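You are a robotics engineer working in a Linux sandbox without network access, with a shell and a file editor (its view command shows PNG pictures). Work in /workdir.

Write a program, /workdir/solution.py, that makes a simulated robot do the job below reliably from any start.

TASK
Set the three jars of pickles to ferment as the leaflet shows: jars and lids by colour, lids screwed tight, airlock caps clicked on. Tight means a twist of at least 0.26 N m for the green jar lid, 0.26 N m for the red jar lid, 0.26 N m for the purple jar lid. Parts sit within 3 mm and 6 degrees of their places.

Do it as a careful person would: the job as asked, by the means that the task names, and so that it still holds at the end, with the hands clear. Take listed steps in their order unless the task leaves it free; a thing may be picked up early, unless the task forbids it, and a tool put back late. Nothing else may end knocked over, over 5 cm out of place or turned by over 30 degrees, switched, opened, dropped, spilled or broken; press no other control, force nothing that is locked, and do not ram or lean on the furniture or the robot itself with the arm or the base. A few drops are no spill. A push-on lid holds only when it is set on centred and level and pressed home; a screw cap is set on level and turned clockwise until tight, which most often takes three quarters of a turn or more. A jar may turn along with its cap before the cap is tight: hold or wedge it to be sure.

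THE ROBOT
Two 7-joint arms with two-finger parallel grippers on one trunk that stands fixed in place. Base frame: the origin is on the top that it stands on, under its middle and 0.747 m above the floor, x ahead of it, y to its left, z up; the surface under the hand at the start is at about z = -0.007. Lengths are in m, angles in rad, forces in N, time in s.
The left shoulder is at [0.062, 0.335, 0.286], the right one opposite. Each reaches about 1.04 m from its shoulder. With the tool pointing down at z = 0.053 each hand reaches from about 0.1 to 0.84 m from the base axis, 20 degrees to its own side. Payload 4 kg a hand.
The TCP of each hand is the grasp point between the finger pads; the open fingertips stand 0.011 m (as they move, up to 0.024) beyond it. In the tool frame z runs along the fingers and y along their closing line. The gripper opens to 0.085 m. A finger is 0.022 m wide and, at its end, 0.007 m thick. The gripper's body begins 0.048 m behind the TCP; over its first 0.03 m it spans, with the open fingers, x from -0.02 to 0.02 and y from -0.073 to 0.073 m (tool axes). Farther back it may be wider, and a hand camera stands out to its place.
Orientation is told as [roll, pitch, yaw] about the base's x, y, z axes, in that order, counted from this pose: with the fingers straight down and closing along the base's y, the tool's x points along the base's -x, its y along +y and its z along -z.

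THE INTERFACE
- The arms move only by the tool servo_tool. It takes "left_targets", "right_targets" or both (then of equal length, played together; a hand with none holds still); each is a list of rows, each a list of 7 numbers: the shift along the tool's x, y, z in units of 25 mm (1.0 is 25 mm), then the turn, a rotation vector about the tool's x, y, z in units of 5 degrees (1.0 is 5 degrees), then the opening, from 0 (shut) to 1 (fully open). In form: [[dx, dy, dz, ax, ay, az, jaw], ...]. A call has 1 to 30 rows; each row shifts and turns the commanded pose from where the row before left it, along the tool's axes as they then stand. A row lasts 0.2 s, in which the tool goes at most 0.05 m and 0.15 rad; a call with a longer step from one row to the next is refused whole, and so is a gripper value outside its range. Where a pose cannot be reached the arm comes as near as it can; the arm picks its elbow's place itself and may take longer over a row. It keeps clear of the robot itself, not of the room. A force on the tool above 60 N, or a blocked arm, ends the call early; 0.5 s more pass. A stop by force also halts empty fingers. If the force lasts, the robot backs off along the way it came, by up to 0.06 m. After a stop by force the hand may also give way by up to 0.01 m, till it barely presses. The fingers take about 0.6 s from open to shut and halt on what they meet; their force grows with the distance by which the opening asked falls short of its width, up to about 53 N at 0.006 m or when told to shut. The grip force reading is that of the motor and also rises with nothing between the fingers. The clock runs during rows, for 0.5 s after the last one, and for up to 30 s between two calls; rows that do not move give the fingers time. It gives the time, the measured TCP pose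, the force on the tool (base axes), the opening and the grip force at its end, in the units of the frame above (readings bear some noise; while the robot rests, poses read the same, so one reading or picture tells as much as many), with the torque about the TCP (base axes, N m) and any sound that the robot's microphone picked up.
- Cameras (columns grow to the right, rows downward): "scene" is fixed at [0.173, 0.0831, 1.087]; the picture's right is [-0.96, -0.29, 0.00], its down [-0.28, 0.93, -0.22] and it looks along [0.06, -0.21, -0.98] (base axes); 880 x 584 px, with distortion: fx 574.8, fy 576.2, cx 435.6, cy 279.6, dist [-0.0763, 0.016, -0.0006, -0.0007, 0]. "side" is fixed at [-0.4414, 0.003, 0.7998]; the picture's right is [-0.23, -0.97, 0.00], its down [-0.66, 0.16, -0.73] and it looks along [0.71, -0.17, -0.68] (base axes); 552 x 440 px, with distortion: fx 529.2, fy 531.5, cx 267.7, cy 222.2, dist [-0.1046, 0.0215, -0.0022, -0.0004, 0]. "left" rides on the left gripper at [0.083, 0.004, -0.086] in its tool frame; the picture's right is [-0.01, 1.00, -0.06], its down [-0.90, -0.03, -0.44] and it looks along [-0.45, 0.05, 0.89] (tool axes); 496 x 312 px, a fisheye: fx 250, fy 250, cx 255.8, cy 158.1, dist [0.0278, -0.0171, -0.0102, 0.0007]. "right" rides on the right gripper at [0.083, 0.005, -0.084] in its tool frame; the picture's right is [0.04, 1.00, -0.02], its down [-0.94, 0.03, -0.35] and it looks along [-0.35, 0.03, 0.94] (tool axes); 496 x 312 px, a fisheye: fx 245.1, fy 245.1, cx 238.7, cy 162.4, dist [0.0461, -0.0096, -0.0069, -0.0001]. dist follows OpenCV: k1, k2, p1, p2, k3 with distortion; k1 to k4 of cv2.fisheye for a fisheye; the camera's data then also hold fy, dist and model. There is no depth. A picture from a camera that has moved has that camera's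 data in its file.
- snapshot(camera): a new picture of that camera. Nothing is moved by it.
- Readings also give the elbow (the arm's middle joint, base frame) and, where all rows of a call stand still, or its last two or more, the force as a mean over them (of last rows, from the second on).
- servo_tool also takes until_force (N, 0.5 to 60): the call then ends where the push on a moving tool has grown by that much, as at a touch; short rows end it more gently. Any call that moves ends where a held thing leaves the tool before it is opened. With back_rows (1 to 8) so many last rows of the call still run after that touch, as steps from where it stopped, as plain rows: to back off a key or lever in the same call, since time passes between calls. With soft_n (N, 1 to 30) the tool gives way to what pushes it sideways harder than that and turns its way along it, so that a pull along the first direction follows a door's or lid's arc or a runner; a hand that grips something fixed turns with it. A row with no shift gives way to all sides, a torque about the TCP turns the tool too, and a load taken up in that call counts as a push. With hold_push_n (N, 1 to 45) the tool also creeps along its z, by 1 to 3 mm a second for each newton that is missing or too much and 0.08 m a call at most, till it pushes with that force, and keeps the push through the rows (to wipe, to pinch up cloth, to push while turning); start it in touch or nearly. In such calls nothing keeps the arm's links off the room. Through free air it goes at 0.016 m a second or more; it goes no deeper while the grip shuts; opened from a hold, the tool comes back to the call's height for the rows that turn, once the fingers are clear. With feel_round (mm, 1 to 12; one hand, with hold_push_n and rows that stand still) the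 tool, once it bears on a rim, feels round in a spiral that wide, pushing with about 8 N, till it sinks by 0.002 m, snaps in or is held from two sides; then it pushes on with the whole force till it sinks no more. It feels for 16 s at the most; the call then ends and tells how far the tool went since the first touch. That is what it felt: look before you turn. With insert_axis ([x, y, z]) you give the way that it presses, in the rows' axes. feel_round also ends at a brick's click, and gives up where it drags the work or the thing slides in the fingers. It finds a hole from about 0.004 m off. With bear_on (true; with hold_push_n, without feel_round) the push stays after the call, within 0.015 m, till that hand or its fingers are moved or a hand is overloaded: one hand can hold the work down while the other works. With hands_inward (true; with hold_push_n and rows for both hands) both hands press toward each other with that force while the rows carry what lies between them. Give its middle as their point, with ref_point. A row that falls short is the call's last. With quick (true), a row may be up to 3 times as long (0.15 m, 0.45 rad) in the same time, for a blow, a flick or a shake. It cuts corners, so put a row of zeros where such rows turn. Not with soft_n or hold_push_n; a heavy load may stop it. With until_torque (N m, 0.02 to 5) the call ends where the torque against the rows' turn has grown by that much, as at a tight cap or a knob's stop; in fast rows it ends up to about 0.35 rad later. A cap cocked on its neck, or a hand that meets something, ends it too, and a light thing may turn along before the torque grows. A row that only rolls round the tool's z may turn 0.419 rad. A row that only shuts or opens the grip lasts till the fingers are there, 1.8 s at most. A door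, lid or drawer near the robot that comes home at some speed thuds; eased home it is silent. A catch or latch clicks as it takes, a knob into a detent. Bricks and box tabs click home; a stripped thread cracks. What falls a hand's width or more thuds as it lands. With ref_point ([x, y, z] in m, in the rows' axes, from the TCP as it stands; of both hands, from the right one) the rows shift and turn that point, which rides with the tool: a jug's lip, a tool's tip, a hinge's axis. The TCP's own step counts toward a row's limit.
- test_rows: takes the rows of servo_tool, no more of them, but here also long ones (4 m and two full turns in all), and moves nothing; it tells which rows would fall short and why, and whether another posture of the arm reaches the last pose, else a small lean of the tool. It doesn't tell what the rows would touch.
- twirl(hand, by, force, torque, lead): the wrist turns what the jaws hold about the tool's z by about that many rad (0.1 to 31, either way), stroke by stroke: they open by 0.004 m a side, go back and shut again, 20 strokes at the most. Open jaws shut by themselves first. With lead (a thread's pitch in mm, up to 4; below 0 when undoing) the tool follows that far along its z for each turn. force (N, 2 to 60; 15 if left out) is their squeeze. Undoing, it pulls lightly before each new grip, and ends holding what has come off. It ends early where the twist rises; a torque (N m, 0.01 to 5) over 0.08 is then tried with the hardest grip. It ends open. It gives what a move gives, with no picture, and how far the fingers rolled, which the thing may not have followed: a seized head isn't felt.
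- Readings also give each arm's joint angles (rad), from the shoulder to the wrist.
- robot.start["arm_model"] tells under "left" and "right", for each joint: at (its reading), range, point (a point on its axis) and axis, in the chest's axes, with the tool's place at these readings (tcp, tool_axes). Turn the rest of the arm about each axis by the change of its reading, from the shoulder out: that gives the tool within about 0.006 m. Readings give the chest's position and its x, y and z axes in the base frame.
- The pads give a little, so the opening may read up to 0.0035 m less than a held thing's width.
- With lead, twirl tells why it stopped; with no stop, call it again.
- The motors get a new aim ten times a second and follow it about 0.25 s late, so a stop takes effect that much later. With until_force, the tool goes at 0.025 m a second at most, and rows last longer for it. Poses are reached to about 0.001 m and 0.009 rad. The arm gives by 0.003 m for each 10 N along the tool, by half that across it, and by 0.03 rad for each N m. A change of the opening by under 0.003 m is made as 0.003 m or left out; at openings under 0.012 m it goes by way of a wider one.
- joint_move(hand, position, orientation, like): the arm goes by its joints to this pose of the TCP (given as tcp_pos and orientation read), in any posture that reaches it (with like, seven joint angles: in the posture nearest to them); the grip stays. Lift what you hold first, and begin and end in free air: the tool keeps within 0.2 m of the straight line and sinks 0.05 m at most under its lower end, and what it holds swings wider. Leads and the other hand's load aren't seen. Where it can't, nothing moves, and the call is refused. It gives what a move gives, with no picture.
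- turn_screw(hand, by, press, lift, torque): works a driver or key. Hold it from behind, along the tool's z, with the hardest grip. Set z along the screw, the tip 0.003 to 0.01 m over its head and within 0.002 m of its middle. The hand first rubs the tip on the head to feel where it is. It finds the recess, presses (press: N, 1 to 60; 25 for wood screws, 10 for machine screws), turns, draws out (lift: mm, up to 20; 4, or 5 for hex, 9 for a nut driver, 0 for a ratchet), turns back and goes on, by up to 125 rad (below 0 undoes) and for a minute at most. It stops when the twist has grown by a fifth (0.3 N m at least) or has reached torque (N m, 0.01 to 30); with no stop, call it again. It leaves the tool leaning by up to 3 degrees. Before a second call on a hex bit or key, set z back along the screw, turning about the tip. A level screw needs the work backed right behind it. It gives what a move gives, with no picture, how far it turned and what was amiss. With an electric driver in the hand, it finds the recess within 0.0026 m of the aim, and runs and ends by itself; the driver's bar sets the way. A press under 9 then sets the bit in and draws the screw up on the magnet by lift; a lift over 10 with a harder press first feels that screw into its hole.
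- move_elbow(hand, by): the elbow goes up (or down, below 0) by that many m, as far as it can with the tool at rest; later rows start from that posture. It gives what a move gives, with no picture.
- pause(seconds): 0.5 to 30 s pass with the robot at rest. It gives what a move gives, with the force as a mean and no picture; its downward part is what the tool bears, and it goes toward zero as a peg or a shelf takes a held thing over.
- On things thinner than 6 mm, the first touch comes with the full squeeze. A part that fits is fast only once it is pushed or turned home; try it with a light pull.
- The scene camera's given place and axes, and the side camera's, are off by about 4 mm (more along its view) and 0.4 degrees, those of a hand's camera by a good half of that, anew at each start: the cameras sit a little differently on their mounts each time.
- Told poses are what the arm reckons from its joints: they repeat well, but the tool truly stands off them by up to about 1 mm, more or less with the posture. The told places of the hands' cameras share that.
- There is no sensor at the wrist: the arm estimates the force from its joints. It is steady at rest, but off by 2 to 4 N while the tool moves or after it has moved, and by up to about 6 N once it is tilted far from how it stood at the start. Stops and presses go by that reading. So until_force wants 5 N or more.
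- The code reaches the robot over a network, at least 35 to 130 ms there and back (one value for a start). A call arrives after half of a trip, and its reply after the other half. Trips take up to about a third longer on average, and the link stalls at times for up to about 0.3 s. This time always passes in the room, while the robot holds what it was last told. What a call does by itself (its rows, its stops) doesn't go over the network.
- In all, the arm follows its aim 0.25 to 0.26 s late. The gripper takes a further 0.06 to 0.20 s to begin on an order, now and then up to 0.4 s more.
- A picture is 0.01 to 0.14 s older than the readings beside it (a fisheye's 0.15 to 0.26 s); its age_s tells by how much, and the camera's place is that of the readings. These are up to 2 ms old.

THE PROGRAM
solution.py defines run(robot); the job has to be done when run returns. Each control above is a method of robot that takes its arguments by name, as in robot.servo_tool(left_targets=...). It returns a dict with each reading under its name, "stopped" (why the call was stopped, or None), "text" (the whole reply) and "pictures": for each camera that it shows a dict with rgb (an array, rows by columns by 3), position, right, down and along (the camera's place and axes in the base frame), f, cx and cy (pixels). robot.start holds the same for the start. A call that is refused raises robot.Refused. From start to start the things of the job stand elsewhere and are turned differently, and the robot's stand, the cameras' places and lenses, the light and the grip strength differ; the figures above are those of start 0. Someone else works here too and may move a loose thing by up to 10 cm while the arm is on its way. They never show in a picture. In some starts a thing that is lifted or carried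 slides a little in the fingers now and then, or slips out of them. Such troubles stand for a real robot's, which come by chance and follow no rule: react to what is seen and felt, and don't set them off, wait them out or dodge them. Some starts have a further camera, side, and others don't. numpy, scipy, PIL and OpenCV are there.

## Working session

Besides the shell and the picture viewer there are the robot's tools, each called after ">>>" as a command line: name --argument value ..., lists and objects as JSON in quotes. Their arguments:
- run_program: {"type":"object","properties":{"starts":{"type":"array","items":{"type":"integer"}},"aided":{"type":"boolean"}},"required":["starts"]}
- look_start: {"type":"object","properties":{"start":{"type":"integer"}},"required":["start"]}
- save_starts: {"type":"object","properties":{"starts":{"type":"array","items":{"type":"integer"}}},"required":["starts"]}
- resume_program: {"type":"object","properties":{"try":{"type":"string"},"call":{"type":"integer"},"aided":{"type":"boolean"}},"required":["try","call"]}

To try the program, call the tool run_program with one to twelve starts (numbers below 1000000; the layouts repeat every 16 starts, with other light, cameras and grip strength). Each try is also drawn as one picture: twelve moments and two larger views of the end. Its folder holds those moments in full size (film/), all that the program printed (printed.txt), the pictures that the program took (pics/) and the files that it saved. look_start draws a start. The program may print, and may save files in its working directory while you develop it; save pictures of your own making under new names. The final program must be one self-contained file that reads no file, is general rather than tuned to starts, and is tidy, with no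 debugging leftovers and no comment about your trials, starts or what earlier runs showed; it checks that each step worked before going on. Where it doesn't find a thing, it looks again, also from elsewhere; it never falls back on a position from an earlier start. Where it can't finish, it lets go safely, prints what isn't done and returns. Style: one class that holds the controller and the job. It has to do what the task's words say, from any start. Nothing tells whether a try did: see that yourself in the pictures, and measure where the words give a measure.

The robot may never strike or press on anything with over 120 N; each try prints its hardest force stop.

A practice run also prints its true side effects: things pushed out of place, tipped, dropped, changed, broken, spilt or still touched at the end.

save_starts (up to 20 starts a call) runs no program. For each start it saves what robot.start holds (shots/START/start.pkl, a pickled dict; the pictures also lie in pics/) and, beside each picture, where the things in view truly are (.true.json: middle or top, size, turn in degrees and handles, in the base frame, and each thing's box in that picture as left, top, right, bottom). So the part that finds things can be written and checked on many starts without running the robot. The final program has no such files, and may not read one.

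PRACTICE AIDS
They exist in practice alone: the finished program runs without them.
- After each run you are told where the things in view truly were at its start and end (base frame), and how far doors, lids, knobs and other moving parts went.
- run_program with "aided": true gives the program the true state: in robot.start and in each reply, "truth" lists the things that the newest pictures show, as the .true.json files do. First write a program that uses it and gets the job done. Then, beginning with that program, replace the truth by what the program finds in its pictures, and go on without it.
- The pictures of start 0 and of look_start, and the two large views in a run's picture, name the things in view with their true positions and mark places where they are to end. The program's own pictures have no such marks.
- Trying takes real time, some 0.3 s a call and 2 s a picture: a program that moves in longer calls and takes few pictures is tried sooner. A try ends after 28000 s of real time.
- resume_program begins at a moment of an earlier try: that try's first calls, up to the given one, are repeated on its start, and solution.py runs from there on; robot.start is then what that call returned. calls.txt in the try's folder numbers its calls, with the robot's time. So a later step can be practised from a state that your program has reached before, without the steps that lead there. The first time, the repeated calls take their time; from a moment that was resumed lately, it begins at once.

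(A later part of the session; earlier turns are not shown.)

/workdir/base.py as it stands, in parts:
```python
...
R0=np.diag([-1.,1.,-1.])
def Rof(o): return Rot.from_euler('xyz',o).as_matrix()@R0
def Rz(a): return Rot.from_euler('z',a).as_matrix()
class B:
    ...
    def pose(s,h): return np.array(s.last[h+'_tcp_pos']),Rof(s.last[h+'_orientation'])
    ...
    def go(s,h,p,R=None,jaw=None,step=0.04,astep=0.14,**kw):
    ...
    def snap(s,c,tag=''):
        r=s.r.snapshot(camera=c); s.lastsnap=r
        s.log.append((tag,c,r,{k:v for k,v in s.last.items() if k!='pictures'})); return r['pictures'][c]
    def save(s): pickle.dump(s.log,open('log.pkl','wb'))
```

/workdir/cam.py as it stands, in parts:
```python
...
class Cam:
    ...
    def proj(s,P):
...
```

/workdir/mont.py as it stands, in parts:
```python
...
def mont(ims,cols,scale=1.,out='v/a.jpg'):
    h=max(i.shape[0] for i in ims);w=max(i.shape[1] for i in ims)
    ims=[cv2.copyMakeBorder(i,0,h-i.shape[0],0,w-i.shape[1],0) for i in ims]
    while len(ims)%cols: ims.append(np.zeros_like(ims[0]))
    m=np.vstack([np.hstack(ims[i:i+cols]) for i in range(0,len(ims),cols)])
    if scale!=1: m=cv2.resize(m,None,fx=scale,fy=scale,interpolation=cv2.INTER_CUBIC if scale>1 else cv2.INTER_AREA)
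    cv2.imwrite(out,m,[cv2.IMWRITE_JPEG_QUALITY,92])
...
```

```bash
cd /workdir; python3 - <<'E'
import pickle,numpy as np
L=pickle.load(open('runs/006_start0/log.pkl','rb'))
for i,(tag,c,r,l) in enumerate(L[:25]):
    extra=[x for x in l['text'].split('\n') if not x.startswith(('t:','left_','right_','chest'))]
    print(i,tag,l['right_tcp_pos'],np.round(np.degrees(l['right_orientation'])),l['right_joint angles'],l['right_elbow'],[e.replace("right joints allow a turn about the tool's z of",'') for e in extra])
E
```

```text
0 crate [0.38, -0.1368, 0.1998] [-0. -0. 38.] [1.211, 0.354, 0.883, 1.927, -0.321, 1.007, -2.663] [0.1199, -0.192, 0.679] [': [1.396, -6.283]']
1 crate [0.3795, -0.1351, 0.1004] [-0.  0. 38.] [1.075, 0.539, 0.735, 2.061, -0.534, 0.738, -2.48] [0.1708, -0.1399, 0.645] [': [1.222, -6.283]']
2 crate [0.3298, -0.0692, 0.0601] [ 0.  0. 38.] [1.23, 0.625, 0.658, 2.093, -0.648, 0.639, -2.604] [0.149, -0.097, 0.6249] [': [0.873, -6.283]']
3 crate [0.4313, -0.2009, 0.0603] [ 1.  0. 38.] [0.768, 0.644, 0.634, 2.032, -0.625, 0.668, -2.201] [0.248, -0.1569, 0.6201] [': [1.396, -6.283]']
4 crate [0.3826, -0.1426, 0.0963] [  0.  -0. -44.] [1.281, 1.607, 2.11, 2.08, -1.325, 2.049, -3.058] [0.1939, 0.069, 0.2649] ['right hand out of reach, approached as far as the arm can: row 12 (row 12: joint 6, 7 at its end (1 is at the shoulder); short by 0.008 m and 0.14 rad)', ': [0.0, -6.283]']
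5 crate [0.3832, -0.1437, 0.0962] [  0.  -0. -44.] [1.278, 1.606, 2.108, 2.08, -1.323, 2.049, -3.063] [0.196, 0.0682, 0.265] ['right hand out of reach, approached as far as the arm can: row 1 (row 1: joint 6, 7 at its end (1 is at the shoulder); short by 0.01 m and 0.14 rad)', ': [0.0, -6.283]']
6 crate [0.3815, -0.1358, 0.1193] [  1. -29.  34.] [1.286, 1.534, 2.222, 2.534, -1.513, 2.047, -1.4] [0.193, 0.0691, 0.2961] ['right hand out of reach, approached as far as the arm can: row 11 (row 11: joint 4, 6 at its end (1 is at the shoulder); short by 0.002 m and 0.07 rad)', ': [1.571, -4.363]']
7 crate [0.3827, -0.1353, 0.1195] [  1. -29.  34.] [1.285, 1.534, 2.218, 2.531, -1.517, 2.047, -1.403] [0.194, 0.069, 0.2961] ['right hand out of reach, approached as far as the arm can: row 1 (row 1: joint 4, 6 at its end (1 is at the shoulder); short by 0.012 m and 0.087 rad)', ': [1.571, -4.363]']
8 jar [0.2531, 0.0525, 0.161] [ 0. -0. 38.] [1.908, 0.812, 1.386, 1.829, -0.855, 1.26, -2.745] [-0.0321, -0.034, 0.571] [': [0.0, -6.283]']
9 jar [0.2604, 0.0798, 0.1349] [ 0. -0. 90.] [1.784, 0.768, 1.119, 1.759, -0.77, 1.126, -1.983] [0.006, -0.0379, 0.5838] [': [0.873, -6.283]']
10 jar [0.2301, 0.1007, 0.1404] [ -0. -20. 135.] [1.492, 0.606, 0.778, 1.857, -0.916, 1.044, -1.026] [0.086, -0.0881, 0.629] [': [2.269, -5.934]']
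11 jar [0.2289, 0.1098, 0.1395] [  1. -42. 109.] [1.258, 0.572, 0.635, 2.194, -1.541, 0.984, -0.693] [0.1369, -0.1121, 0.6381] [': [2.269, -3.665]']
12 jar [0.2991, 0.1223, 0.0863] [  1. -46. 135.] [0.984, 0.918, 0.559, 1.695, -1.26, 1.367, -0.557] [0.2521, -0.054, 0.5389] [': [2.443, -5.411]']
13 lid [0.3333, -0.3619, 0.0554] [-0.  0.  0.] [0.712, 0.747, 1.222, 2.419, -1.112, 0.789, -1.784] [0.286, -0.1479, 0.5913] [': [1.396, -6.283]']
14 lid [0.3334, -0.3618, 0.0553] [  0.   0. -90.] [0.792, 1.302, 1.787, 2.429, -1.239, 1.504, -3.063] [0.3551, -0.0491, 0.392] [': [0.0, -6.283]']
15 lid [0.3334, -0.3626, 0.0639] [  6.  -3. -74.] [0.78, 1.347, 1.923, 2.531, -1.278, 1.593, -2.639] [0.3622, -0.0501, 0.373] ['right hand out of reach, approached as far as the arm can: row 1 (row 1: joint 4 at its end (1 is at the shoulder); short by 0.002 m and 0.122 rad)', ': [0.524, -6.283]']
16 press [0.2656, -0.1766, 0.0549] [ -0.   0. -60.] [1.414, 1.686, 2.171, 2.477, -1.145, 2.023, -3.06] [0.1408, 0.0798, 0.2321] [': [0.0, -6.283]']
17 press [0.2664, -0.1753, 0.0553] [ 0.  0. 30.] [1.532, 1.37, 1.873, 2.477, -1.211, 1.599, -1.644] [0.0899, 0.083, 0.364] [': [1.571, -6.283]']
18 press [0.2666, -0.175, 0.061] [ 1. -4. 32.] [1.525, 1.349, 1.918, 2.531, -1.225, 1.6, -1.538] [0.0921, 0.0812, 0.372] ['right hand out of reach, approached as far as the arm can: row 1 (row 1: joint 4 at its end (1 is at the shoulder); short by 0.004 m and 0.122 rad)', ': [1.571, -6.283]']
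19 air [0.5115, -0.5084, 0.0852] [ 0.  0. 90.] [0.337, 1.11, 1.4, 1.709, -1.126, 1.353, -0.286] [0.422, -0.2149, 0.4669] [': [2.793, -5.061]']
20 air [0.5113, -0.5086, 0.0853] [-0.  0. -0.] [0.353, 1.251, 1.58, 1.709, -1.251, 1.534, -1.794] [0.441, -0.2022, 0.412] [': [1.222, -6.283]']
21 air [0.525, -0.4826, 0.0854] [ -0. -45.  60.] [-0.223, 1.047, 0.935, 1.717, -1.381, 1.66, -0.407] [0.4159, -0.419, 0.4921] [': [2.618, -3.491]']
22 cap [0.6654, -0.3249, 0.0557] [0. 0. 0.] [0.518, 1.272, 1.344, 1.225, -1.215, 1.47, -2.485] [0.416, -0.1392, 0.4041] [': [0.524, -6.283]']
23 cap [0.6652, -0.3253, 0.0549] [-0.  1. 90.] [0.492, 1.185, 1.166, 1.23, -1.056, 1.342, -0.974] [0.41, -0.1529, 0.4391] [': [2.094, -5.236]']
24 cap [0.6651, -0.2956, 0.0553] [ -0. -45.  90.] [0.033, 1.239, 0.796, 1.107, -1.398, 1.691, -0.709] [0.459, -0.3239, 0.4192] [': [2.269, -3.84]']
```

```bash
cd /workdir; cat > kin.py <<'E'
import numpy as np
from scipy.spatial.transform import Rotation as Rot
import cv2
def rod(v): return cv2.Rodrigues(np.asarray(v,float))[0]
def logm(R): return Rot.from_matrix(R).as_rotvec()
class Arm:
    def __init__(s,start,h):
        m=start['arm_model'][h]; C=np.array(start['chest axes']).T; o=np.array(start['chest position'])
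        s.q0=np.array(m['at']); s.lim=np.array(m['range']); s.pt=np.array(m['point'])@C.T+o; s.ax=np.array(m['axis'])@C.T
        s.ax/=np.linalg.norm(s.ax,axis=1)[:,None]
        s.tcp=C@m['tcp']+o; s.R=C@np.array(m['tool_axes']).T
    def fk(s,q):
        R=np.eye(3);t=np.zeros(3);P=[];A=[]
        for i in range(7):
            P.append(R@s.pt[i]+t);A.append(R@s.ax[i])
            Q=rod(s.ax[i]*(q[i]-s.q0[i])); t=t+R@(s.pt[i]-Q@s.pt[i]);R=R@Q
        return R@s.tcp+t,R@s.R,np.array(P),np.array(A)
    def ik(s,q,p,R,W=np.ones(7),it=6):
        q=np.array(q,float)
        for _ in range(it):
            a,Ra,P,A=s.fk(q); e=np.r_[p-a,logm(R@Ra.T)]
            J=np.r_[np.cross(A,a-P).T,A.T]
            q+=W*(J.T@np.linalg.solve((J*W)@J.T+1e-5*np.eye(6),e))
        return q
E
python3 - <<'E'
import pickle,numpy as np
from kin import *; from base import Rof
np.set_printoptions(precision=3,suppress=True,linewidth=150)
st=pickle.load(open('shots/0/start.pkl','rb')); A=Arm(st,'right')
print(A.fk(np.zeros(7))); print(Arm(st,'left').fk(np.zeros(7)))
L=pickle.load(open('runs/006_start0/log.pkl','rb'))
for i in (0,1,2,8,9,10,19,22):
    a,b=L[i][3],L[i+1][3]
    q=np.array(a['right_joint angles']);p0,R0_,_,_=A.fk(q);p1=np.array(b['right_tcp_pos']);rv=logm(R0_.T@Rof(b['right_orientation']))
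    e=p0-a['right_tcp_pos']
    for t in np.linspace(0,1,12)[1:]: q=A.ik(q,p0+(p1-p0)*t,R0_@rod(rv*t))
    print(i,e*1e3,np.array(b['right_joint angles']),q-b['right_joint angles'])
from cam import *; from mont import mont
c0=np.array([.38,-.136]);a=np.radians(-51.8);u=np.array([np.cos(a),np.sin(a)]);v=np.array([-u[1],u[0]])
U,V=np.meshgrid(np.arange(-.18,.18,.00025),np.arange(.06,-.06,-.00025))
ims=[]
for i in (1,4,6):
    c=Cam(L[i][2]['pictures']['right']);P=np.dstack([c0+U[...,None]*u+V[...,None]*v,np.full_like(U,.028)]);uv=c.proj(P).astype('f4')
    im=cv2.remap(c.rgb,uv[...,0],uv[...,1],cv2.INTER_CUBIC)[...,::-1].copy(); im[::40,::40]=255; ims.append(im)
mont(ims,1)
E
```

```text
(array([ 0.06 , -0.329,  1.33 ]), array([[-1.,  0., -0.],
       [-0., -1., -0.],
       [-0., -0.,  1.]]), array([[ 0.06 , -0.33 ,  0.157],
       [ 0.06 , -0.335,  0.286],
       [ 0.06 , -0.342,  0.496],
       [ 0.06 , -0.335,  0.706],
       [ 0.06 , -0.329,  0.915],
       [ 0.06 , -0.329,  1.021],
       [ 0.06 , -0.329,  1.188]]), array([[ 0.,  0.,  1.],
       [-0.,  1.,  0.],
       [ 0.,  0., -1.],
       [-0.,  1., -0.],
       [ 0., -0., -1.],
       [-0.,  1., -0.],
       [ 0.,  0., -1.]]))
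(array([0.06 , 0.329, 1.33 ]), array([[-1.,  0., -0.],
       [-0., -1., -0.],
       [-0., -0.,  1.]]), array([[0.06 , 0.33 , 0.157],
       [0.06 , 0.335, 0.286],
       [0.06 , 0.342, 0.496],
       [0.06 , 0.335, 0.706],
       [0.06 , 0.329, 0.915],
       [0.06 , 0.329, 1.021],
       [0.06 , 0.329, 1.188]]), array([[ 0.,  0., -1.],
       [-0.,  1.,  0.],
       [-0., -0.,  1.],
       [-0.,  1., -0.],
       [-0., -0.,  1.],
       [-0.,  1.,  0.],
       [-0., -0.,  1.]]))
0 [-0.042 -0.677 -0.007] [ 1.075  0.539  0.735  2.061 -0.534  0.738 -2.48 ] [ 0.003  0.     0.003  0.    -0.001  0.001 -0.   ]
1 [ 0.244  0.172 -0.109] [ 1.23   0.625  0.658  2.093 -0.648  0.639 -2.604] [-0.    -0.002 -0.002 -0.001  0.002 -0.002 -0.001]
2 [-0.513 -0.671 -0.539] [ 0.768  0.644  0.634  2.032 -0.625  0.668 -2.201] [-0.001 -0.001 -0.002  0.     0.001  0.    -0.001]
8 [ 0.085 -0.056 -0.098] [ 1.784  0.768  1.119  1.759 -0.77   1.126 -1.983] [-0.001 -0.001 -0.003 -0.     0.002 -0.    -0.002]
9 [ 0.496 -0.001  0.051] [ 1.492  0.606  0.778  1.857 -0.916  1.044 -1.026] [ 0.001 -0.001  0.001  0.001 -0.002 -0.001  0.002]
10 [-0.032 -0.482 -0.445] [ 1.258  0.572  0.635  2.194 -1.541  0.984 -0.693] [ 0.014  0.004  0.019  0.002 -0.006  0.011  0.004]
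19 [ 0.207 -0.005  0.239] [ 0.353  1.251  1.58   1.709 -1.251  1.534 -1.794] [ 0.     0.001  0.    -0.001 -0.     0.001 -0.002]
22 [ 0.267 -0.621  0.365] [ 0.492  1.185  1.166  1.23  -1.056  1.342 -0.974] [ 0.003  0.006  0.011 -0.    -0.008  0.008  0.002]
```

View /workdir/v/a.jpg

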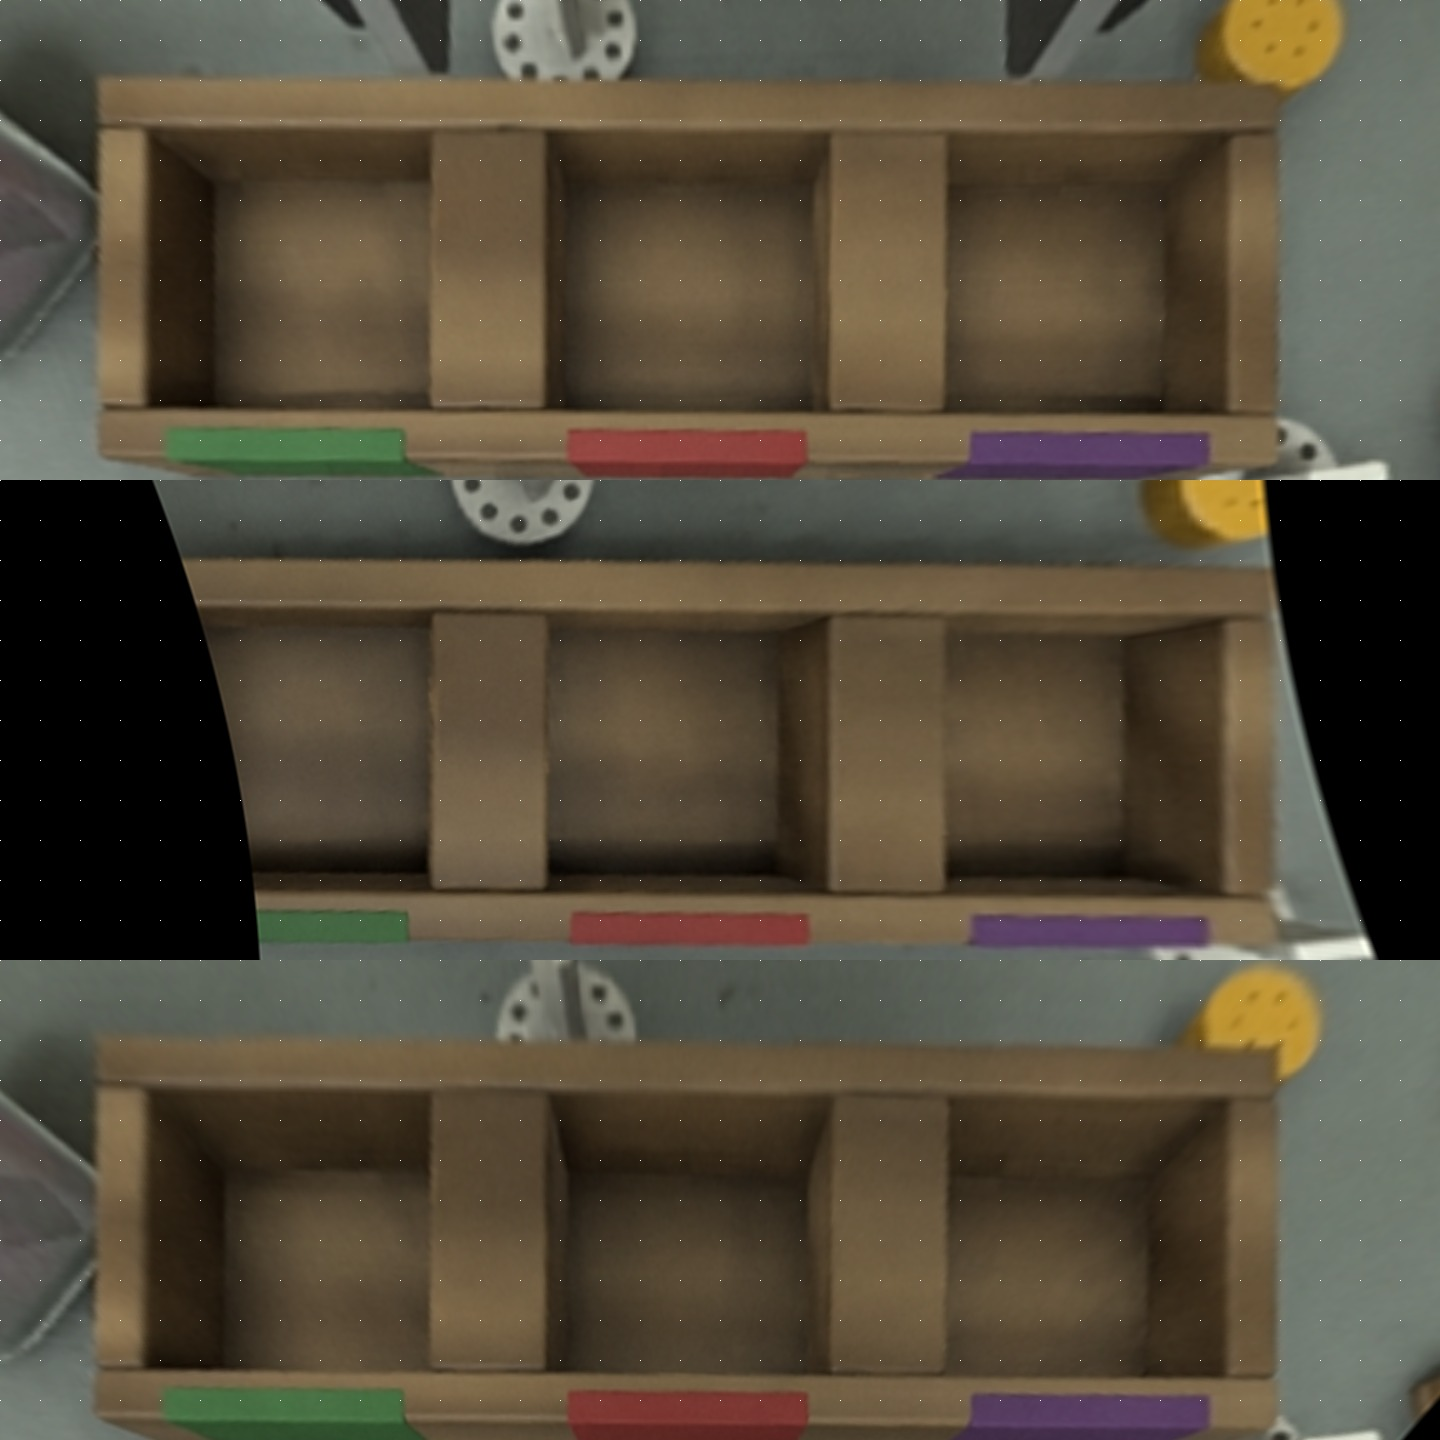

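```bash
cd /workdir; cat > meas.py <<'E'
import pickle,numpy as np,cv2,copy
from cam import *; from kin import rod; from base import Rof; from mont import mont
np.set_printoptions(precision=3,suppress=True,linewidth=150)
class V(Cam):
    def __init__(s,pic,read,h):
        Cam.__init__(s,pic); s.p0=s.p.copy(); s.R0=s.R.copy(); s.tp=np.array(read[h+'_tcp_pos']); s.tR=Rof(read[h+'_orientation'])
        s.im=cv2.GaussianBlur(s.rgb.astype('f4'),(0,0),.7)
    def set(s,d):
        s.p=s.p0+s.tR@np.array([d.get(k,0) for k in('cx','cy','cz')])*1e-3
        s.R=rod(s.tR@np.radians([d.get(k,0) for k in('ca','cb','cc')]))@s.R0
def seg(a,b,n=10,m=.08):
    a=np.array(a,float);b=np.array(b,float);t=np.linspace(m,1-m,n)[:,None]
    return np.hstack([a+(b-a)*t,np.tile((b-a)/np.linalg.norm(b-a),(n,1))])
def circ(r,z,cam=None,side=0,n=48):
    t=np.arange(n)*2*np.pi/n;N=np.c_[np.cos(t),np.sin(t),0*t];P=N*r+[0,0,z]
    o=np.hstack([P,np.c_[-np.sin(t),np.cos(t),0*t]])
    if side: o=o[((N@cam-cam0r(r))*side)>0]
    return o
def cam0r(r): return round(r/8)*8
def place(E,x,y,z,yaw):
    R=rod([0,0,np.radians(yaw)]);return np.hstack([(E[:,:3]@R.T+[x,y,z])*1e-3,E[:,3:]@R.T])
def fit(views,model,d,sig,widths=(6,4,3,2,2,1.5)):
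    d=dict(d);d0=dict(d);keys=list(sig)
    for w in widths:
        obs=[]
        for v in views:
            v.set(d); v.frozen=dict(d); v.fp=v.p.copy(); E=model(d,v); uv=v.proj(E[:,:3]); t=v.proj(E[:,:3]+E[:,3:]*1e-4)-uv; t/=np.linalg.norm(t,axis=1)[:,None]; n=np.c_[-t[:,1],t[:,0]]
            o=np.arange(-w-.5,w+.51,.125);S=(uv[:,None]+o[None,:,None]*n[:,None]).astype('f4')
            pr=sum(cv2.remap(v.im,S[...,0]+np.float32(k*t[:,:1]),S[...,1]+np.float32(k*t[:,1:]),cv2.INTER_CUBIC) for k in(-1,0,1))/3
            g=np.linalg.norm(pr[:,8:]-pr[:,:-8],axis=2);i=g.argmax(1);ok=(i>0)&(i<g.shape[1]-1)&(g.max(1)>4)&(uv>6).all(1)&(uv<np.array(v.rgb.shape[1::-1])-6).all(1)
            obs.append((uv+n*o[4:-4][i][:,None],n,ok))
        def res(d):
            r=[]
            for v,(q,n,ok) in zip(views,obs):
                v.set(d); r.append(((v.proj(model(d,v)[:,:3])-q)*n).sum(1)[ok])
            return np.concatenate(r)
        for it in range(3):
            r=res(d);J=np.array([(res({**d,k:d[k]+.01})-r)/.01 for k in keys]).T
            W=1/(1+(r/(w/4))**2)/.5**2/4;S=np.array([sig[k] for k in keys])**-2.
            H=(J.T*W)@J+np.diag(S);dx=np.linalg.solve(H,-(J.T*W)@r-S*[d[k]-d0[k] for k in keys])
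            for k,x in zip(keys,dx): d[k]+=x
    sd=np.sqrt(np.diag(np.linalg.inv(H)))
    print('med',np.round(np.median(abs(r)),2),len(r),' '.join(f'{k}={d[k]:.2f}({e:.2f})' for k,e in zip(keys,sd)))
    return d
def draw(v,model,d,scale=3,size=None):
    v.set(d);v.frozen=dict(d); v.fp=v.p.copy();uv=v.proj(model(d,v)[:,:3]);im=cv2.resize(v.rgb[...,::-1],None,fx=scale,fy=scale,interpolation=cv2.INTER_CUBIC)
    for p in uv: cv2.circle(im,tuple(int(round(x)) for x in (p+.5)*scale-.5),1,(0,0,255),-1)
    if size:
        c=((uv.min(0)+uv.max(0))/2*scale);im=cv2.getRectSubPix(im,(size,size),tuple(map(float,np.round(c))))
    return im
def load(run): 
    L=pickle.load(open(f'runs/{run}/log.pkl','rb'));return [V(r['pictures'][c],l,c if c in('left','right') else 'right') for t,c,r,l in L]
CAM0=dict(cx=0,cy=0,cz=0,ca=0,cb=0,cc=0);CAMS=dict(cx=3,cy=3,cz=3,ca=.3,cb=.3,cc=.3)
E
cat > m1.py <<'E'
from meas import *
Vs=load('006_start0')
def crate(d,v):
    E=[];a,b,p=d['a'],d['b'],d['p']
    for k in(-1,0,1):
        x=k*p
        E+=[seg((x-a,-b,0),(x-a,b,0)),seg((x+a,-b,0),(x+a,b,0)),seg((x-a,b,0),(x+a,b,0)),seg((x-a,-b,0),(x+a,-b,0))]
        l,ly,lz=d['l'],d['ly'],d['lz']
        E+=[seg((x-l,-ly,lz),(x+l,-ly,lz)),seg((x-l,-ly,lz),(x-l,-d['W'],lz),3,.3),seg((x+l,-ly,lz),(x+l,-d['W'],lz),3,.3)]
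    Lx,W=d['L'],d['W']
    E+=[seg((-Lx,W,0),(Lx,W,0),30),seg((Lx,-W,0),(Lx,W,0)),seg((-Lx,-W,0),(-Lx,W,0))]
    return place(np.vstack(E),d['x'],d['y'],d['z'],d['yaw'])
d=dict(CAM0,x=369.2,y=-134.3,z=28,yaw=-52.1,a=35.3,b=35,p=100,l=29.8,ly=40,lz=0,W=47.5,L=147.5)
sig=dict(CAMS,x=10,y=10,z=10,yaw=3,a=3,b=3,p=3,l=3,ly=3,lz=3,W=3,L=3)
vs=[Vs[i] for i in(0,1,2,3,4,6,8,9,14,16)]
d=fit(vs,crate,d,sig)
pickle.dump(d,open('cal0.pkl','wb'))
mont([draw(v,crate,d,1.8) for v in (Vs[1],Vs[3],Vs[4],Vs[16])],2)
E
python3 m1.py
```

```text
med 0.26 1517 cx=2.64(0.15) cy=-0.38(0.13) cz=0.18(0.20) ca=-0.06(0.03) cb=-0.20(0.05) cc=-0.24(0.03) x=368.52(0.07) y=-134.52(0.08) z=24.60(0.20) yaw=-51.92(0.03) a=36.32(0.06) b=36.25(0.06) p=101.99(0.07) l=30.35(0.10) ly=36.45(0.10) lz=0.65(0.17) W=48.67(0.12) L=150.67(0.13)
```

View /workdir/v/a.jpg

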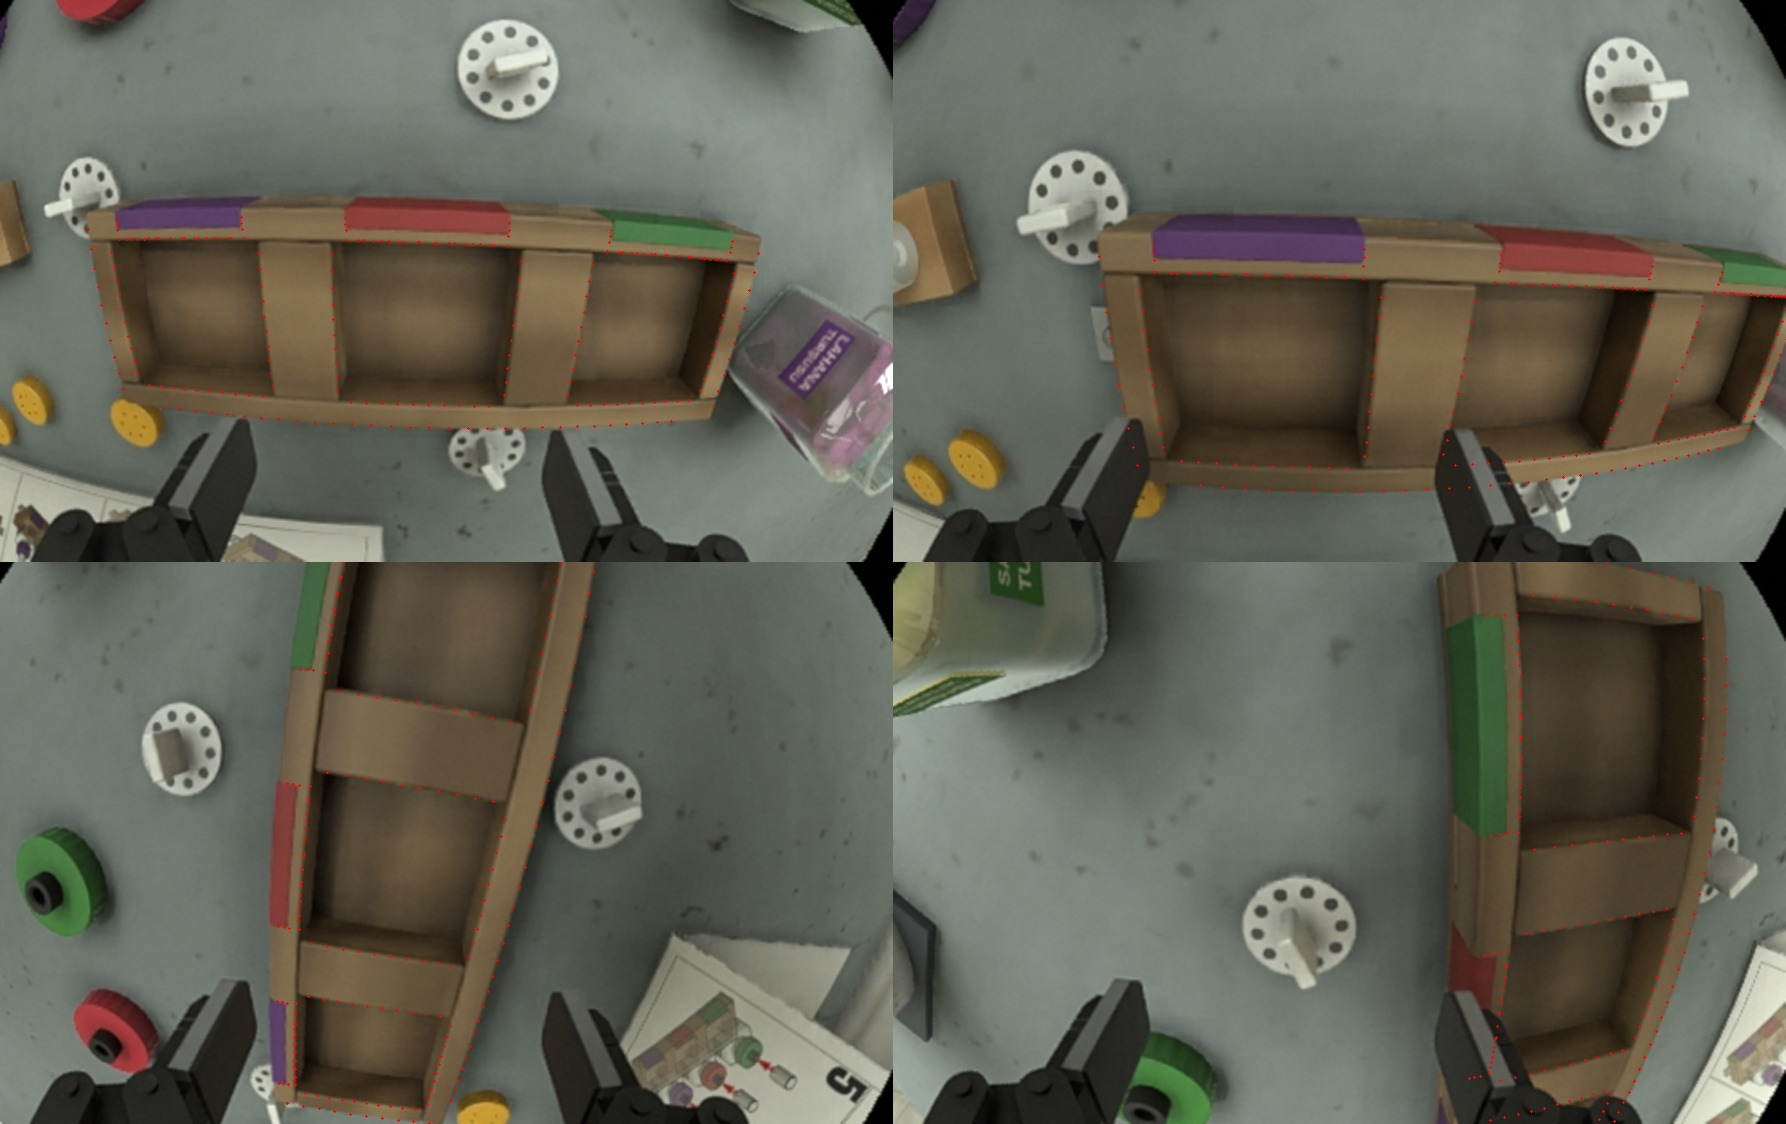

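```bash
cd /workdir; cat > m2.py <<'E'
from meas import *
Vs=load('006_start0'); c=pickle.load(open('cal0.pkl','rb')); C={k:c[k] for k in CAM0}
def loc(v): f=v.frozen; return rod([0,0,np.radians(f.get('yaw',0))]).T@(v.fp*1e3-[f['x'],f['y'],f['z']])
def sides(r,z0,z1,c,n=5):
    a=np.arctan2(c[1],c[0]);D=np.hypot(*c[:2]);b=np.arccos(min(1,r/D))
    return np.vstack([seg((r*np.cos(t),r*np.sin(t),z0),(r*np.cos(t),r*np.sin(t),z1),n,.2) for t in(a-b,a+b)])
def lid(d,v):
    c=loc(v)
    return place(np.vstack([circ(d['r'],d['h'],c,-1),circ(d['rb'],0,c,1),circ(d['g'],d['h'],c,1,24),circ(d['g'],d['H'],c,-1,24),circ(d['i'],d['H'],c,0,16)]),d['x'],d['y'],d['z'],0)
ims=[]
d=fit([Vs[i] for i in(13,14,15,0)],lid,dict(C,x=333,y=-362,z=-7,r=30,rb=30.5,h=18,H=29,g=9.5,i=5),dict(x=3,y=3,z=2,r=2,rb=2,h=3,H=3,g=2,i=2));ims+=[draw(Vs[13],lid,d,4,440)]
d=fit([Vs[i] for i in(13,14,15,17,4,26)],lid,dict(C,x=252,y=-290,z=-7,r=30,rb=30.5,h=18,H=29,g=9.5,i=5),dict(x=3,y=3,z=2,r=2,rb=2,h=3,H=3,g=2,i=2));ims+=[draw(Vs[15],lid,d,4,440)]
d=fit([Vs[i] for i in(20,21,29,0)],lid,dict(C,x=411,y=-451,z=-7,r=30,rb=30.5,h=18,H=29,g=9.5,i=5),dict(x=3,y=3,z=2,r=2,rb=2,h=3,H=3,g=2,i=2));ims+=[draw(Vs[21],lid,d,4,440)]
def cap(d,v):
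    c=loc(v)
    return place(np.vstack([circ(d['r'],d['h'],c,-1),circ(d['rb'],0,c,1)]),d['x'],d['y'],d['z'],0)
d=fit([Vs[i] for i in(22,23,24,29)],cap,dict(C,x=665,y=-325,z=-7,r=17,rb=17,h=11),dict(x=3,y=3,z=2,r=2,rb=2,h=3));ims+=[draw(Vs[24],cap,d,4,440)]
def air(d,v):
    c=loc(v)
    return place(np.vstack([circ(d['r'],d['H'],c,-1),circ(d['r'],d['h'],c,1),sides(d['r'],d['h'],d['H'],c,10)]),d['x'],d['y'],d['z'],0)
d=fit([Vs[i] for i in(19,20,21)],air,dict(C,x=511,y=-508,z=-6.8,r=14.4,H=56,h=13),dict(x=3,y=3,r=2,H=3,h=3));ims+=[draw(Vs[20],air,d,4,440),draw(Vs[21],air,d,3.5,440)]
def press(d,v):
    c=loc(v);a,b,H=d['a'],d['b'],d['H']
    E=[circ(d['r'],d['h'],c,-1),circ(d['r'],0,c,1),seg((-a,-b,H),(a,-b,H)),seg((-a,b,H),(a,b,H)),seg((a,-b,H),(a,b,H),3,.3),seg((-a,-b,H),(-a,b,H),3,.3)]
    for k in range(10):
        t=np.radians(36*k+d['ph']);E.append(circ(d['dr'],d['h'],n=6)+[d['R']*np.cos(t),d['R']*np.sin(t),0,0,0,0])
    return place(np.vstack(E),d['x'],d['y'],d['z'],d['yaw'])
d=fit([Vs[i] for i in(16,17,1,3,4,13)],press,dict(C,x=266,y=-176,z=-6.8,yaw=-33,r=21.3,h=4,H=28,a=10,b=3,ph=0,dr=2.5,R=15.5),dict(x=3,y=3,yaw=5,r=2,H=3,h=3,a=2,b=2,ph=10,dr=1,R=2),(3,3,2,2,1.5));ims+=[draw(Vs[16],press,d,5,440),draw(Vs[17],press,d,5,440)]
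def jar(d,v):
    c=loc(v)
    return place(np.vstack([circ(d['ro'],d['H']),circ(d['ri'],d['H'])]),d['x'],d['y'],d['z'],d['yaw'])
d=fit([Vs[i] for i in(8,9,10,11)],jar,dict(C,x=253,y=53,z=-6.8,yaw=-90,ro=26.5,ri=23.5,H=110),dict(x=3,y=3,ro=2,ri=2,H=3),(3,3,2,2,1.5));ims+=[draw(Vs[i],jar,d,s,440) for i,s in((8,2.6),(9,2.5),(10,2),(0,3))]
mont(ims,4)
E
python3 m2.py
```

```text
med 0.32 259 x=333.03(0.10) y=-362.39(0.10) z=-6.80(0.99) r=29.59(0.16) rb=29.28(0.30) h=18.19(1.02) H=27.83(1.01) g=10.64(0.14) i=5.18(0.13)
med 0.31 463 x=251.47(0.07) y=-289.67(0.07) z=-7.34(0.51) r=29.70(0.14) rb=29.98(0.17) h=17.00(0.56) H=27.79(0.56) g=10.70(0.11) i=5.76(0.14)
med 0.26 319 x=411.35(0.09) y=-451.14(0.12) z=-8.32(0.33) r=29.40(0.13) rb=28.74(0.24) h=18.32(0.39) H=28.81(0.40) g=10.70(0.13) i=5.28(0.19)
med 0.36 179 x=664.98(0.12) y=-324.85(0.20) z=-6.41(0.29) r=15.99(0.22) rb=17.45(0.19) h=10.96(0.34)
med 0.32 191 x=510.72(0.09) y=-508.42(0.12) r=14.34(0.07) H=54.14(0.31) h=13.33(0.28)
med 0.3 694 x=265.91(0.06) y=-175.39(0.05) yaw=-32.92(1.01) r=20.95(0.08) H=26.56(0.17) h=3.72(0.12) a=9.91(0.19) b=2.73(0.10) ph=-0.05(1.05) dr=2.35(0.06) R=15.83(0.08)
med 0.26 324 x=252.36(0.05) y=53.16(0.08) ro=25.85(0.06) ri=23.47(0.05) H=108.27(0.11)
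```

View /workdir/v/a.jpg

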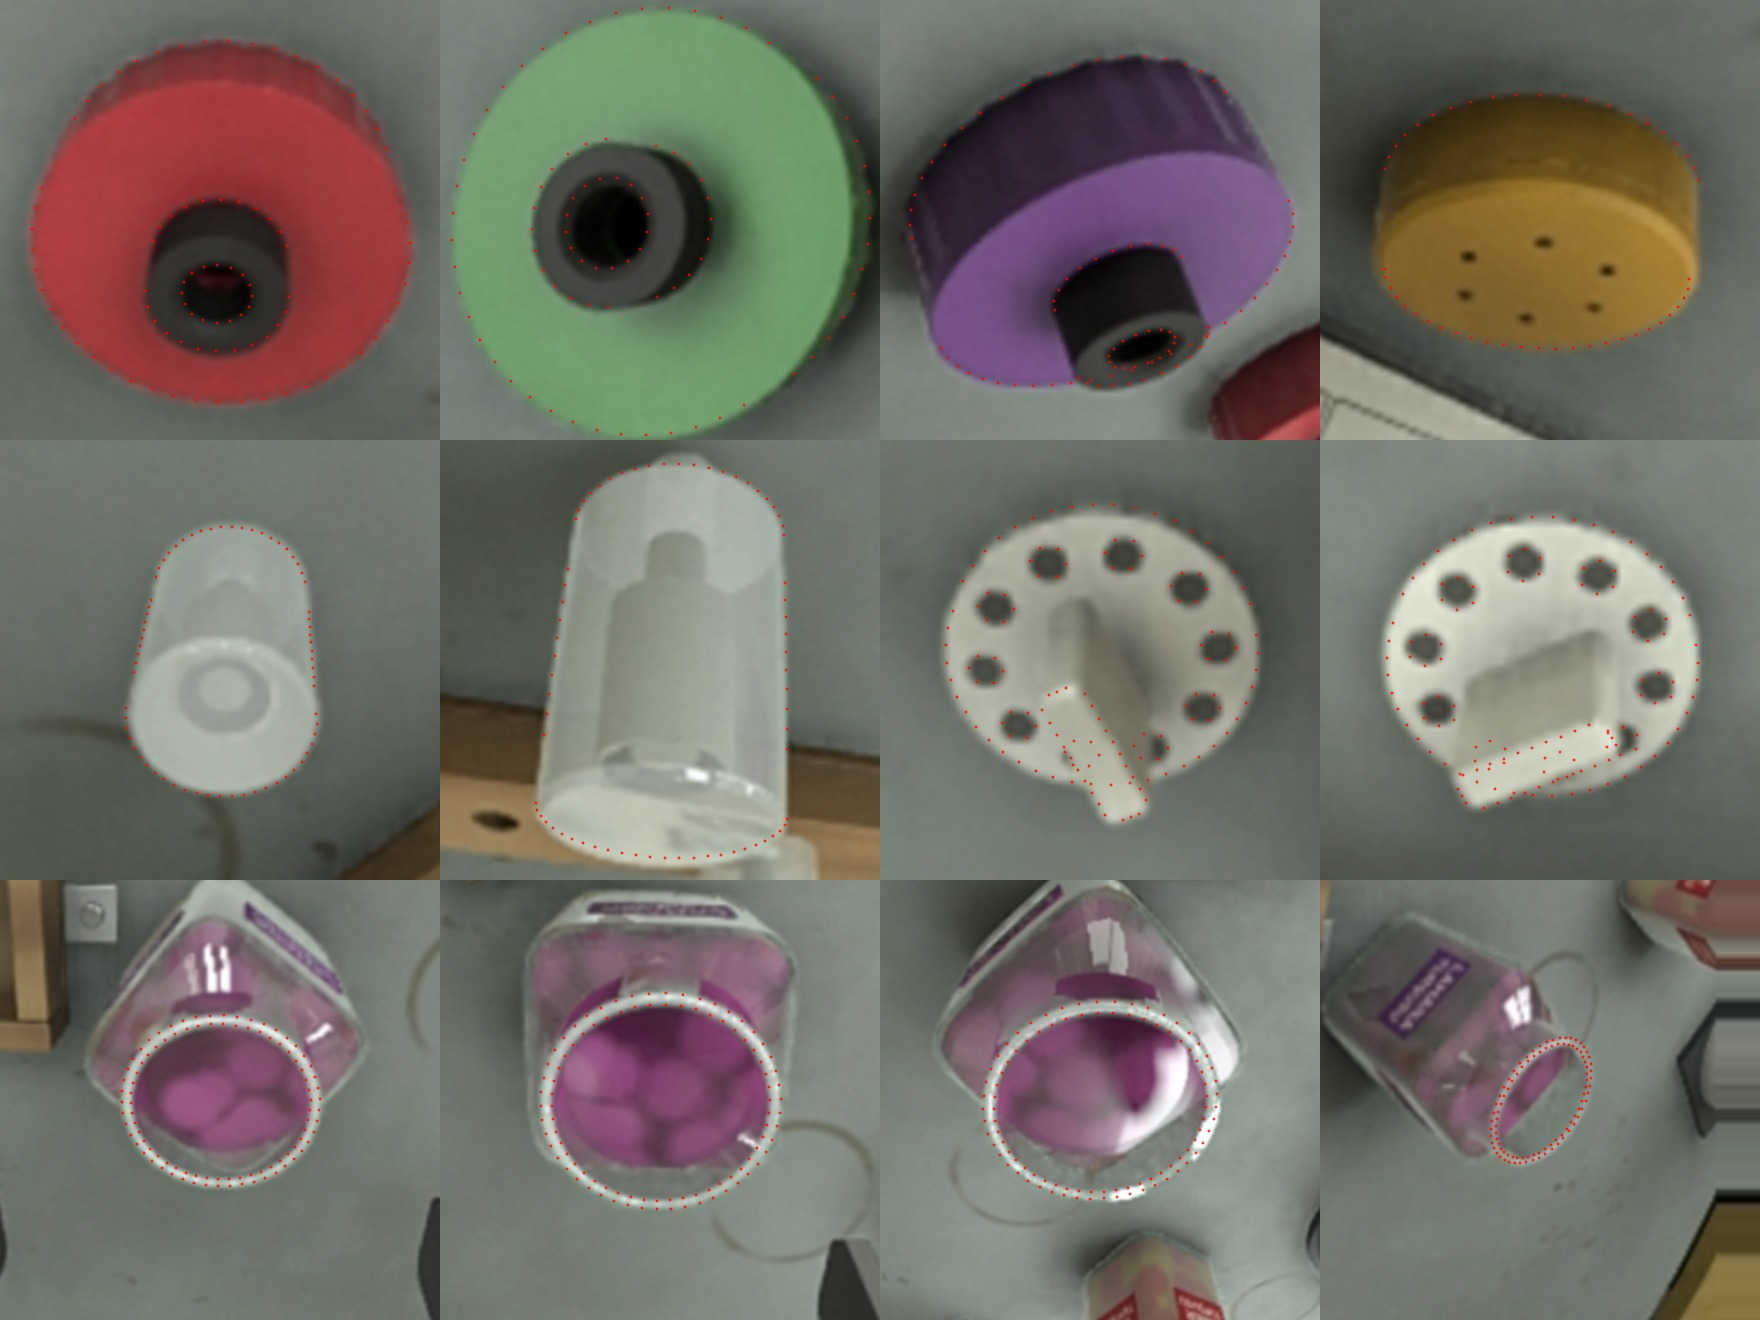

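```bash
cd /workdir; cat > base2.py <<'E'
def RR(yaw,pitch=0): return Rz(np.radians(yaw))@Rot.from_euler('y',np.radians(-pitch)).as_matrix()@R0
def Ry(a): return Rot.from_euler('y',a).as_matrix()
def posture(A,p,R,psi=0):
    t0,Rt,P,ax=A.fk(np.zeros(7)); sg=np.array([np.sign(ax[i,2 if i%2==0 else 1]) for i in range(7)])
    S=np.r_[P[0,:2],P[1,2]];l1=P[3,2]-P[1,2];l2=P[5,2]-P[3,2];W=p-(t0[2]-P[5,2])*R[:,2]
    d=np.linalg.norm(W-S);n=(W-S)/d;up=np.array([0,0,1])-n*n[2];up/=np.linalg.norm(up);up=rod(n*psi)@up
    a=min(l1,(l1*l1-l2*l2+d*d)/(2*d));e=n*a+up*np.sqrt(l1*l1-a*a)
    s=1 if e[:2]@n[:2]>0 else -1
    q1=np.arctan2(s*e[1],s*e[0]);q2=s*np.arccos(e[2]/l1);M=Rz(q1)@Ry(q2);f=M.T@(W-S-e)
    q3=np.arctan2(f[1],f[0]);q4=np.arctan2(np.hypot(f[0],f[1]),f[2]);M=(M@Rz(q3)@Ry(q4)).T@R@Rt.T
    q=sg*[q1,q2,q3,q4,np.arctan2(M[1,2],M[0,2]),np.arccos(M[2,2]),np.arctan2(M[2,1],-M[2,0])]
    return A.ik(q,p,R)
class C(B):
    def __init__(s,robot):
        B.__init__(s,robot); s.A={h:Arm(robot.start,h) for h in('left','right')} if 'arm_model' in robot.start else None; s.h='right'; s.cmd={h:s.pose(h) for h in('left','right')}
    def show(s,tag):
        l=s.last;h=s.h;q,Q=s.pose(h);p,R=s.cmd[h]
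        ex=[x for x in l['text'].split('\n') if not x.startswith(('t:','left_','right_','chest')) and 'allow a turn' not in x]
        print(f"{tag} t{l['t']} z{q[2]*1e3:.1f} e",*np.round((q-p)*1e3,1),'a',*np.round(np.degrees(logm(Q@R.T)),1),'F',*l[h+'_wrist_force'],'T',*l[h+'_wrist_torque'],'w',l[h+'_grip_width'],l[h+'_grip_force'],l['stopped'] or '',*ex,*[k for k in l if 'sound' in k])
    def jm(s,p,R,psi=0):
        p=np.array(p,float);q=posture(s.A[s.h],p,R,psi)
        s.last=s.r.joint_move(hand=s.h,position=p.tolist(),orientation=Rot.from_matrix(R@R0).as_euler('xyz').tolist(),like=q.tolist());s.cmd[s.h]=(p,R)
        s.show('jm '+str(np.round(q-s.last[s.h+'_joint angles'],2)))
    def mv(s,p=None,R=None,jaw=None,step=.04,astep=.14,tag='',dz=0,hold=0,**kw):
        h=s.h;p=np.array(s.cmd[h][0] if p is None else p,float)+[0,0,dz];R=s.cmd[h][1] if R is None else R
        rows=s.rows(h,p,R,jaw,step,astep,s.cmd[h]);rows+=[[0]*6+[s.jaw[h]]]*hold
        for i in range(0,len(rows),30):
            s.last=s.r.servo_tool(**{h+'_targets':rows[i:i+30]},**kw)
            if s.last['stopped']: break
        s.cmd[h]=(p,R)
        if tag or s.last['stopped'] or 'reach' in s.last['text']: s.show(tag)
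        if s.last['stopped'] or 'reach' in s.last['text']: s.cmd[h]=s.pose(h)
    def truth(s,name,near=None):
        s.snap(s.h,name);T=[t for t in s.lastsnap['truth'] if t['name']==name]
        near=s.pose(s.h)[0] if near is None else near
        T.sort(key=lambda t:np.linalg.norm(np.array(t['centre'])-near))
        print('   truth',{k:v for k,v in T[0].items() if k not in('box','size')} if T else None); return T[0] if T else None
E
cat > e3.py <<'E'
def run(robot):
    b=C(robot);mv=b.mv
    b.go('left',[0.28,0.33,0.33])
    a=np.radians(-51.92);pk=np.array([.3685,-.1345])+.102*np.array([np.cos(a),np.sin(a)])
    Y=128.08
    b.jm([.253,.053,.16],RR(180));mv([.253,.053,.102],tag='at');mv(jaw=0,tag='grip')
    mv(dz=.06,tag='up',hold=3);b.truth('cabbage pickle jar')
    mv([*pk,.16],RR(Y),tag='over');b.truth('cabbage pickle jar');mv([*pk,.142],tag='low')
    mv([*pk,.098],until_force=8,tag='in');mv(tag='rest');mv(jaw=1,tag='open');mv([*pk,.17],tag='up');b.truth('cabbage pickle jar')
    mv([.266,-.176,.15],RR(147),jaw=.25);mv([.266,-.176,.029],tag='at');mv(jaw=0,tag='grip');mv(dz=.14);b.truth('pickle press')
    mv([*pk,.16],tag='over');b.truth('pickle press');mv([*pk,.09],until_force=6,tag='in');mv(tag='rest');b.truth('pickle press');mv(jaw=.16,tag='open');mv([*pk,.17],tag='up');b.truth('pickle press')
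    mv([.411,-.451,.15],RR(170),jaw=.9);mv([.411,-.451,.015],tag='at');mv(jaw=0,tag='grip');mv(dz=.15);b.truth('purple jar lid')
    mv([*pk,.16],RR(260),tag='over');b.truth('purple jar lid');mv([*pk,.10],until_force=6,tag='on');mv(tag='rest');b.truth('purple jar lid')
    for i in range(4):
        b.last=robot.twirl(hand='right',by=10,force=25,torque=.4,lead=3);b.show('twirl');b.cmd['right']=b.pose('right');b.jaw['right']=b.last['right_grip_width']/.085;b.truth('purple jar lid')
        print([k for k in b.last if not k.startswith(('left_','right_'))])
        if i==1: break
    mv(jaw=1);mv([*pk,.2])
    b.jm([.511,-.508,.2],RR(170));mv([.511,-.508,.05],jaw=.6,tag='at');mv(jaw=0,tag='grip');mv(dz=.16);mv([*pk,.21],tag='over');b.truth('airlock')
    mv([*pk,.15],until_force=6,tag='in');mv(tag='rest');b.truth('airlock')
    for i in range(10): 
        mv(dz=-.002,tag='push')
        if b.last['right_wrist_force'][2]>38: break
    b.truth('airlock');mv(b.pose('right')[0],tag='ease');mv(jaw=.6);mv([*pk,.23]);b.truth('airlock')
    mv([.6,-.295,.23]);mv([.6,-.295,.018],jaw=.6,tag='at');mv(jaw=0,tag='grip');mv(dz=.2);mv([*pk,.22],tag='over');b.truth('airlock cap')
    mv([*pk,.16],until_force=6,tag='on');mv(tag='rest');b.truth('airlock cap')
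    for i in range(10): 
        mv(dz=-.002,tag='push')
        if b.last['right_wrist_force'][2]>38: break
    b.truth('airlock cap');mv(b.pose('right')[0],tag='ease');mv(jaw=.6);mv([*pk,.24]);b.truth('airlock cap')
    b.save()
E
cat base.py kin.py base2.py e3.py > solution.py
```

```text
(no output)
```

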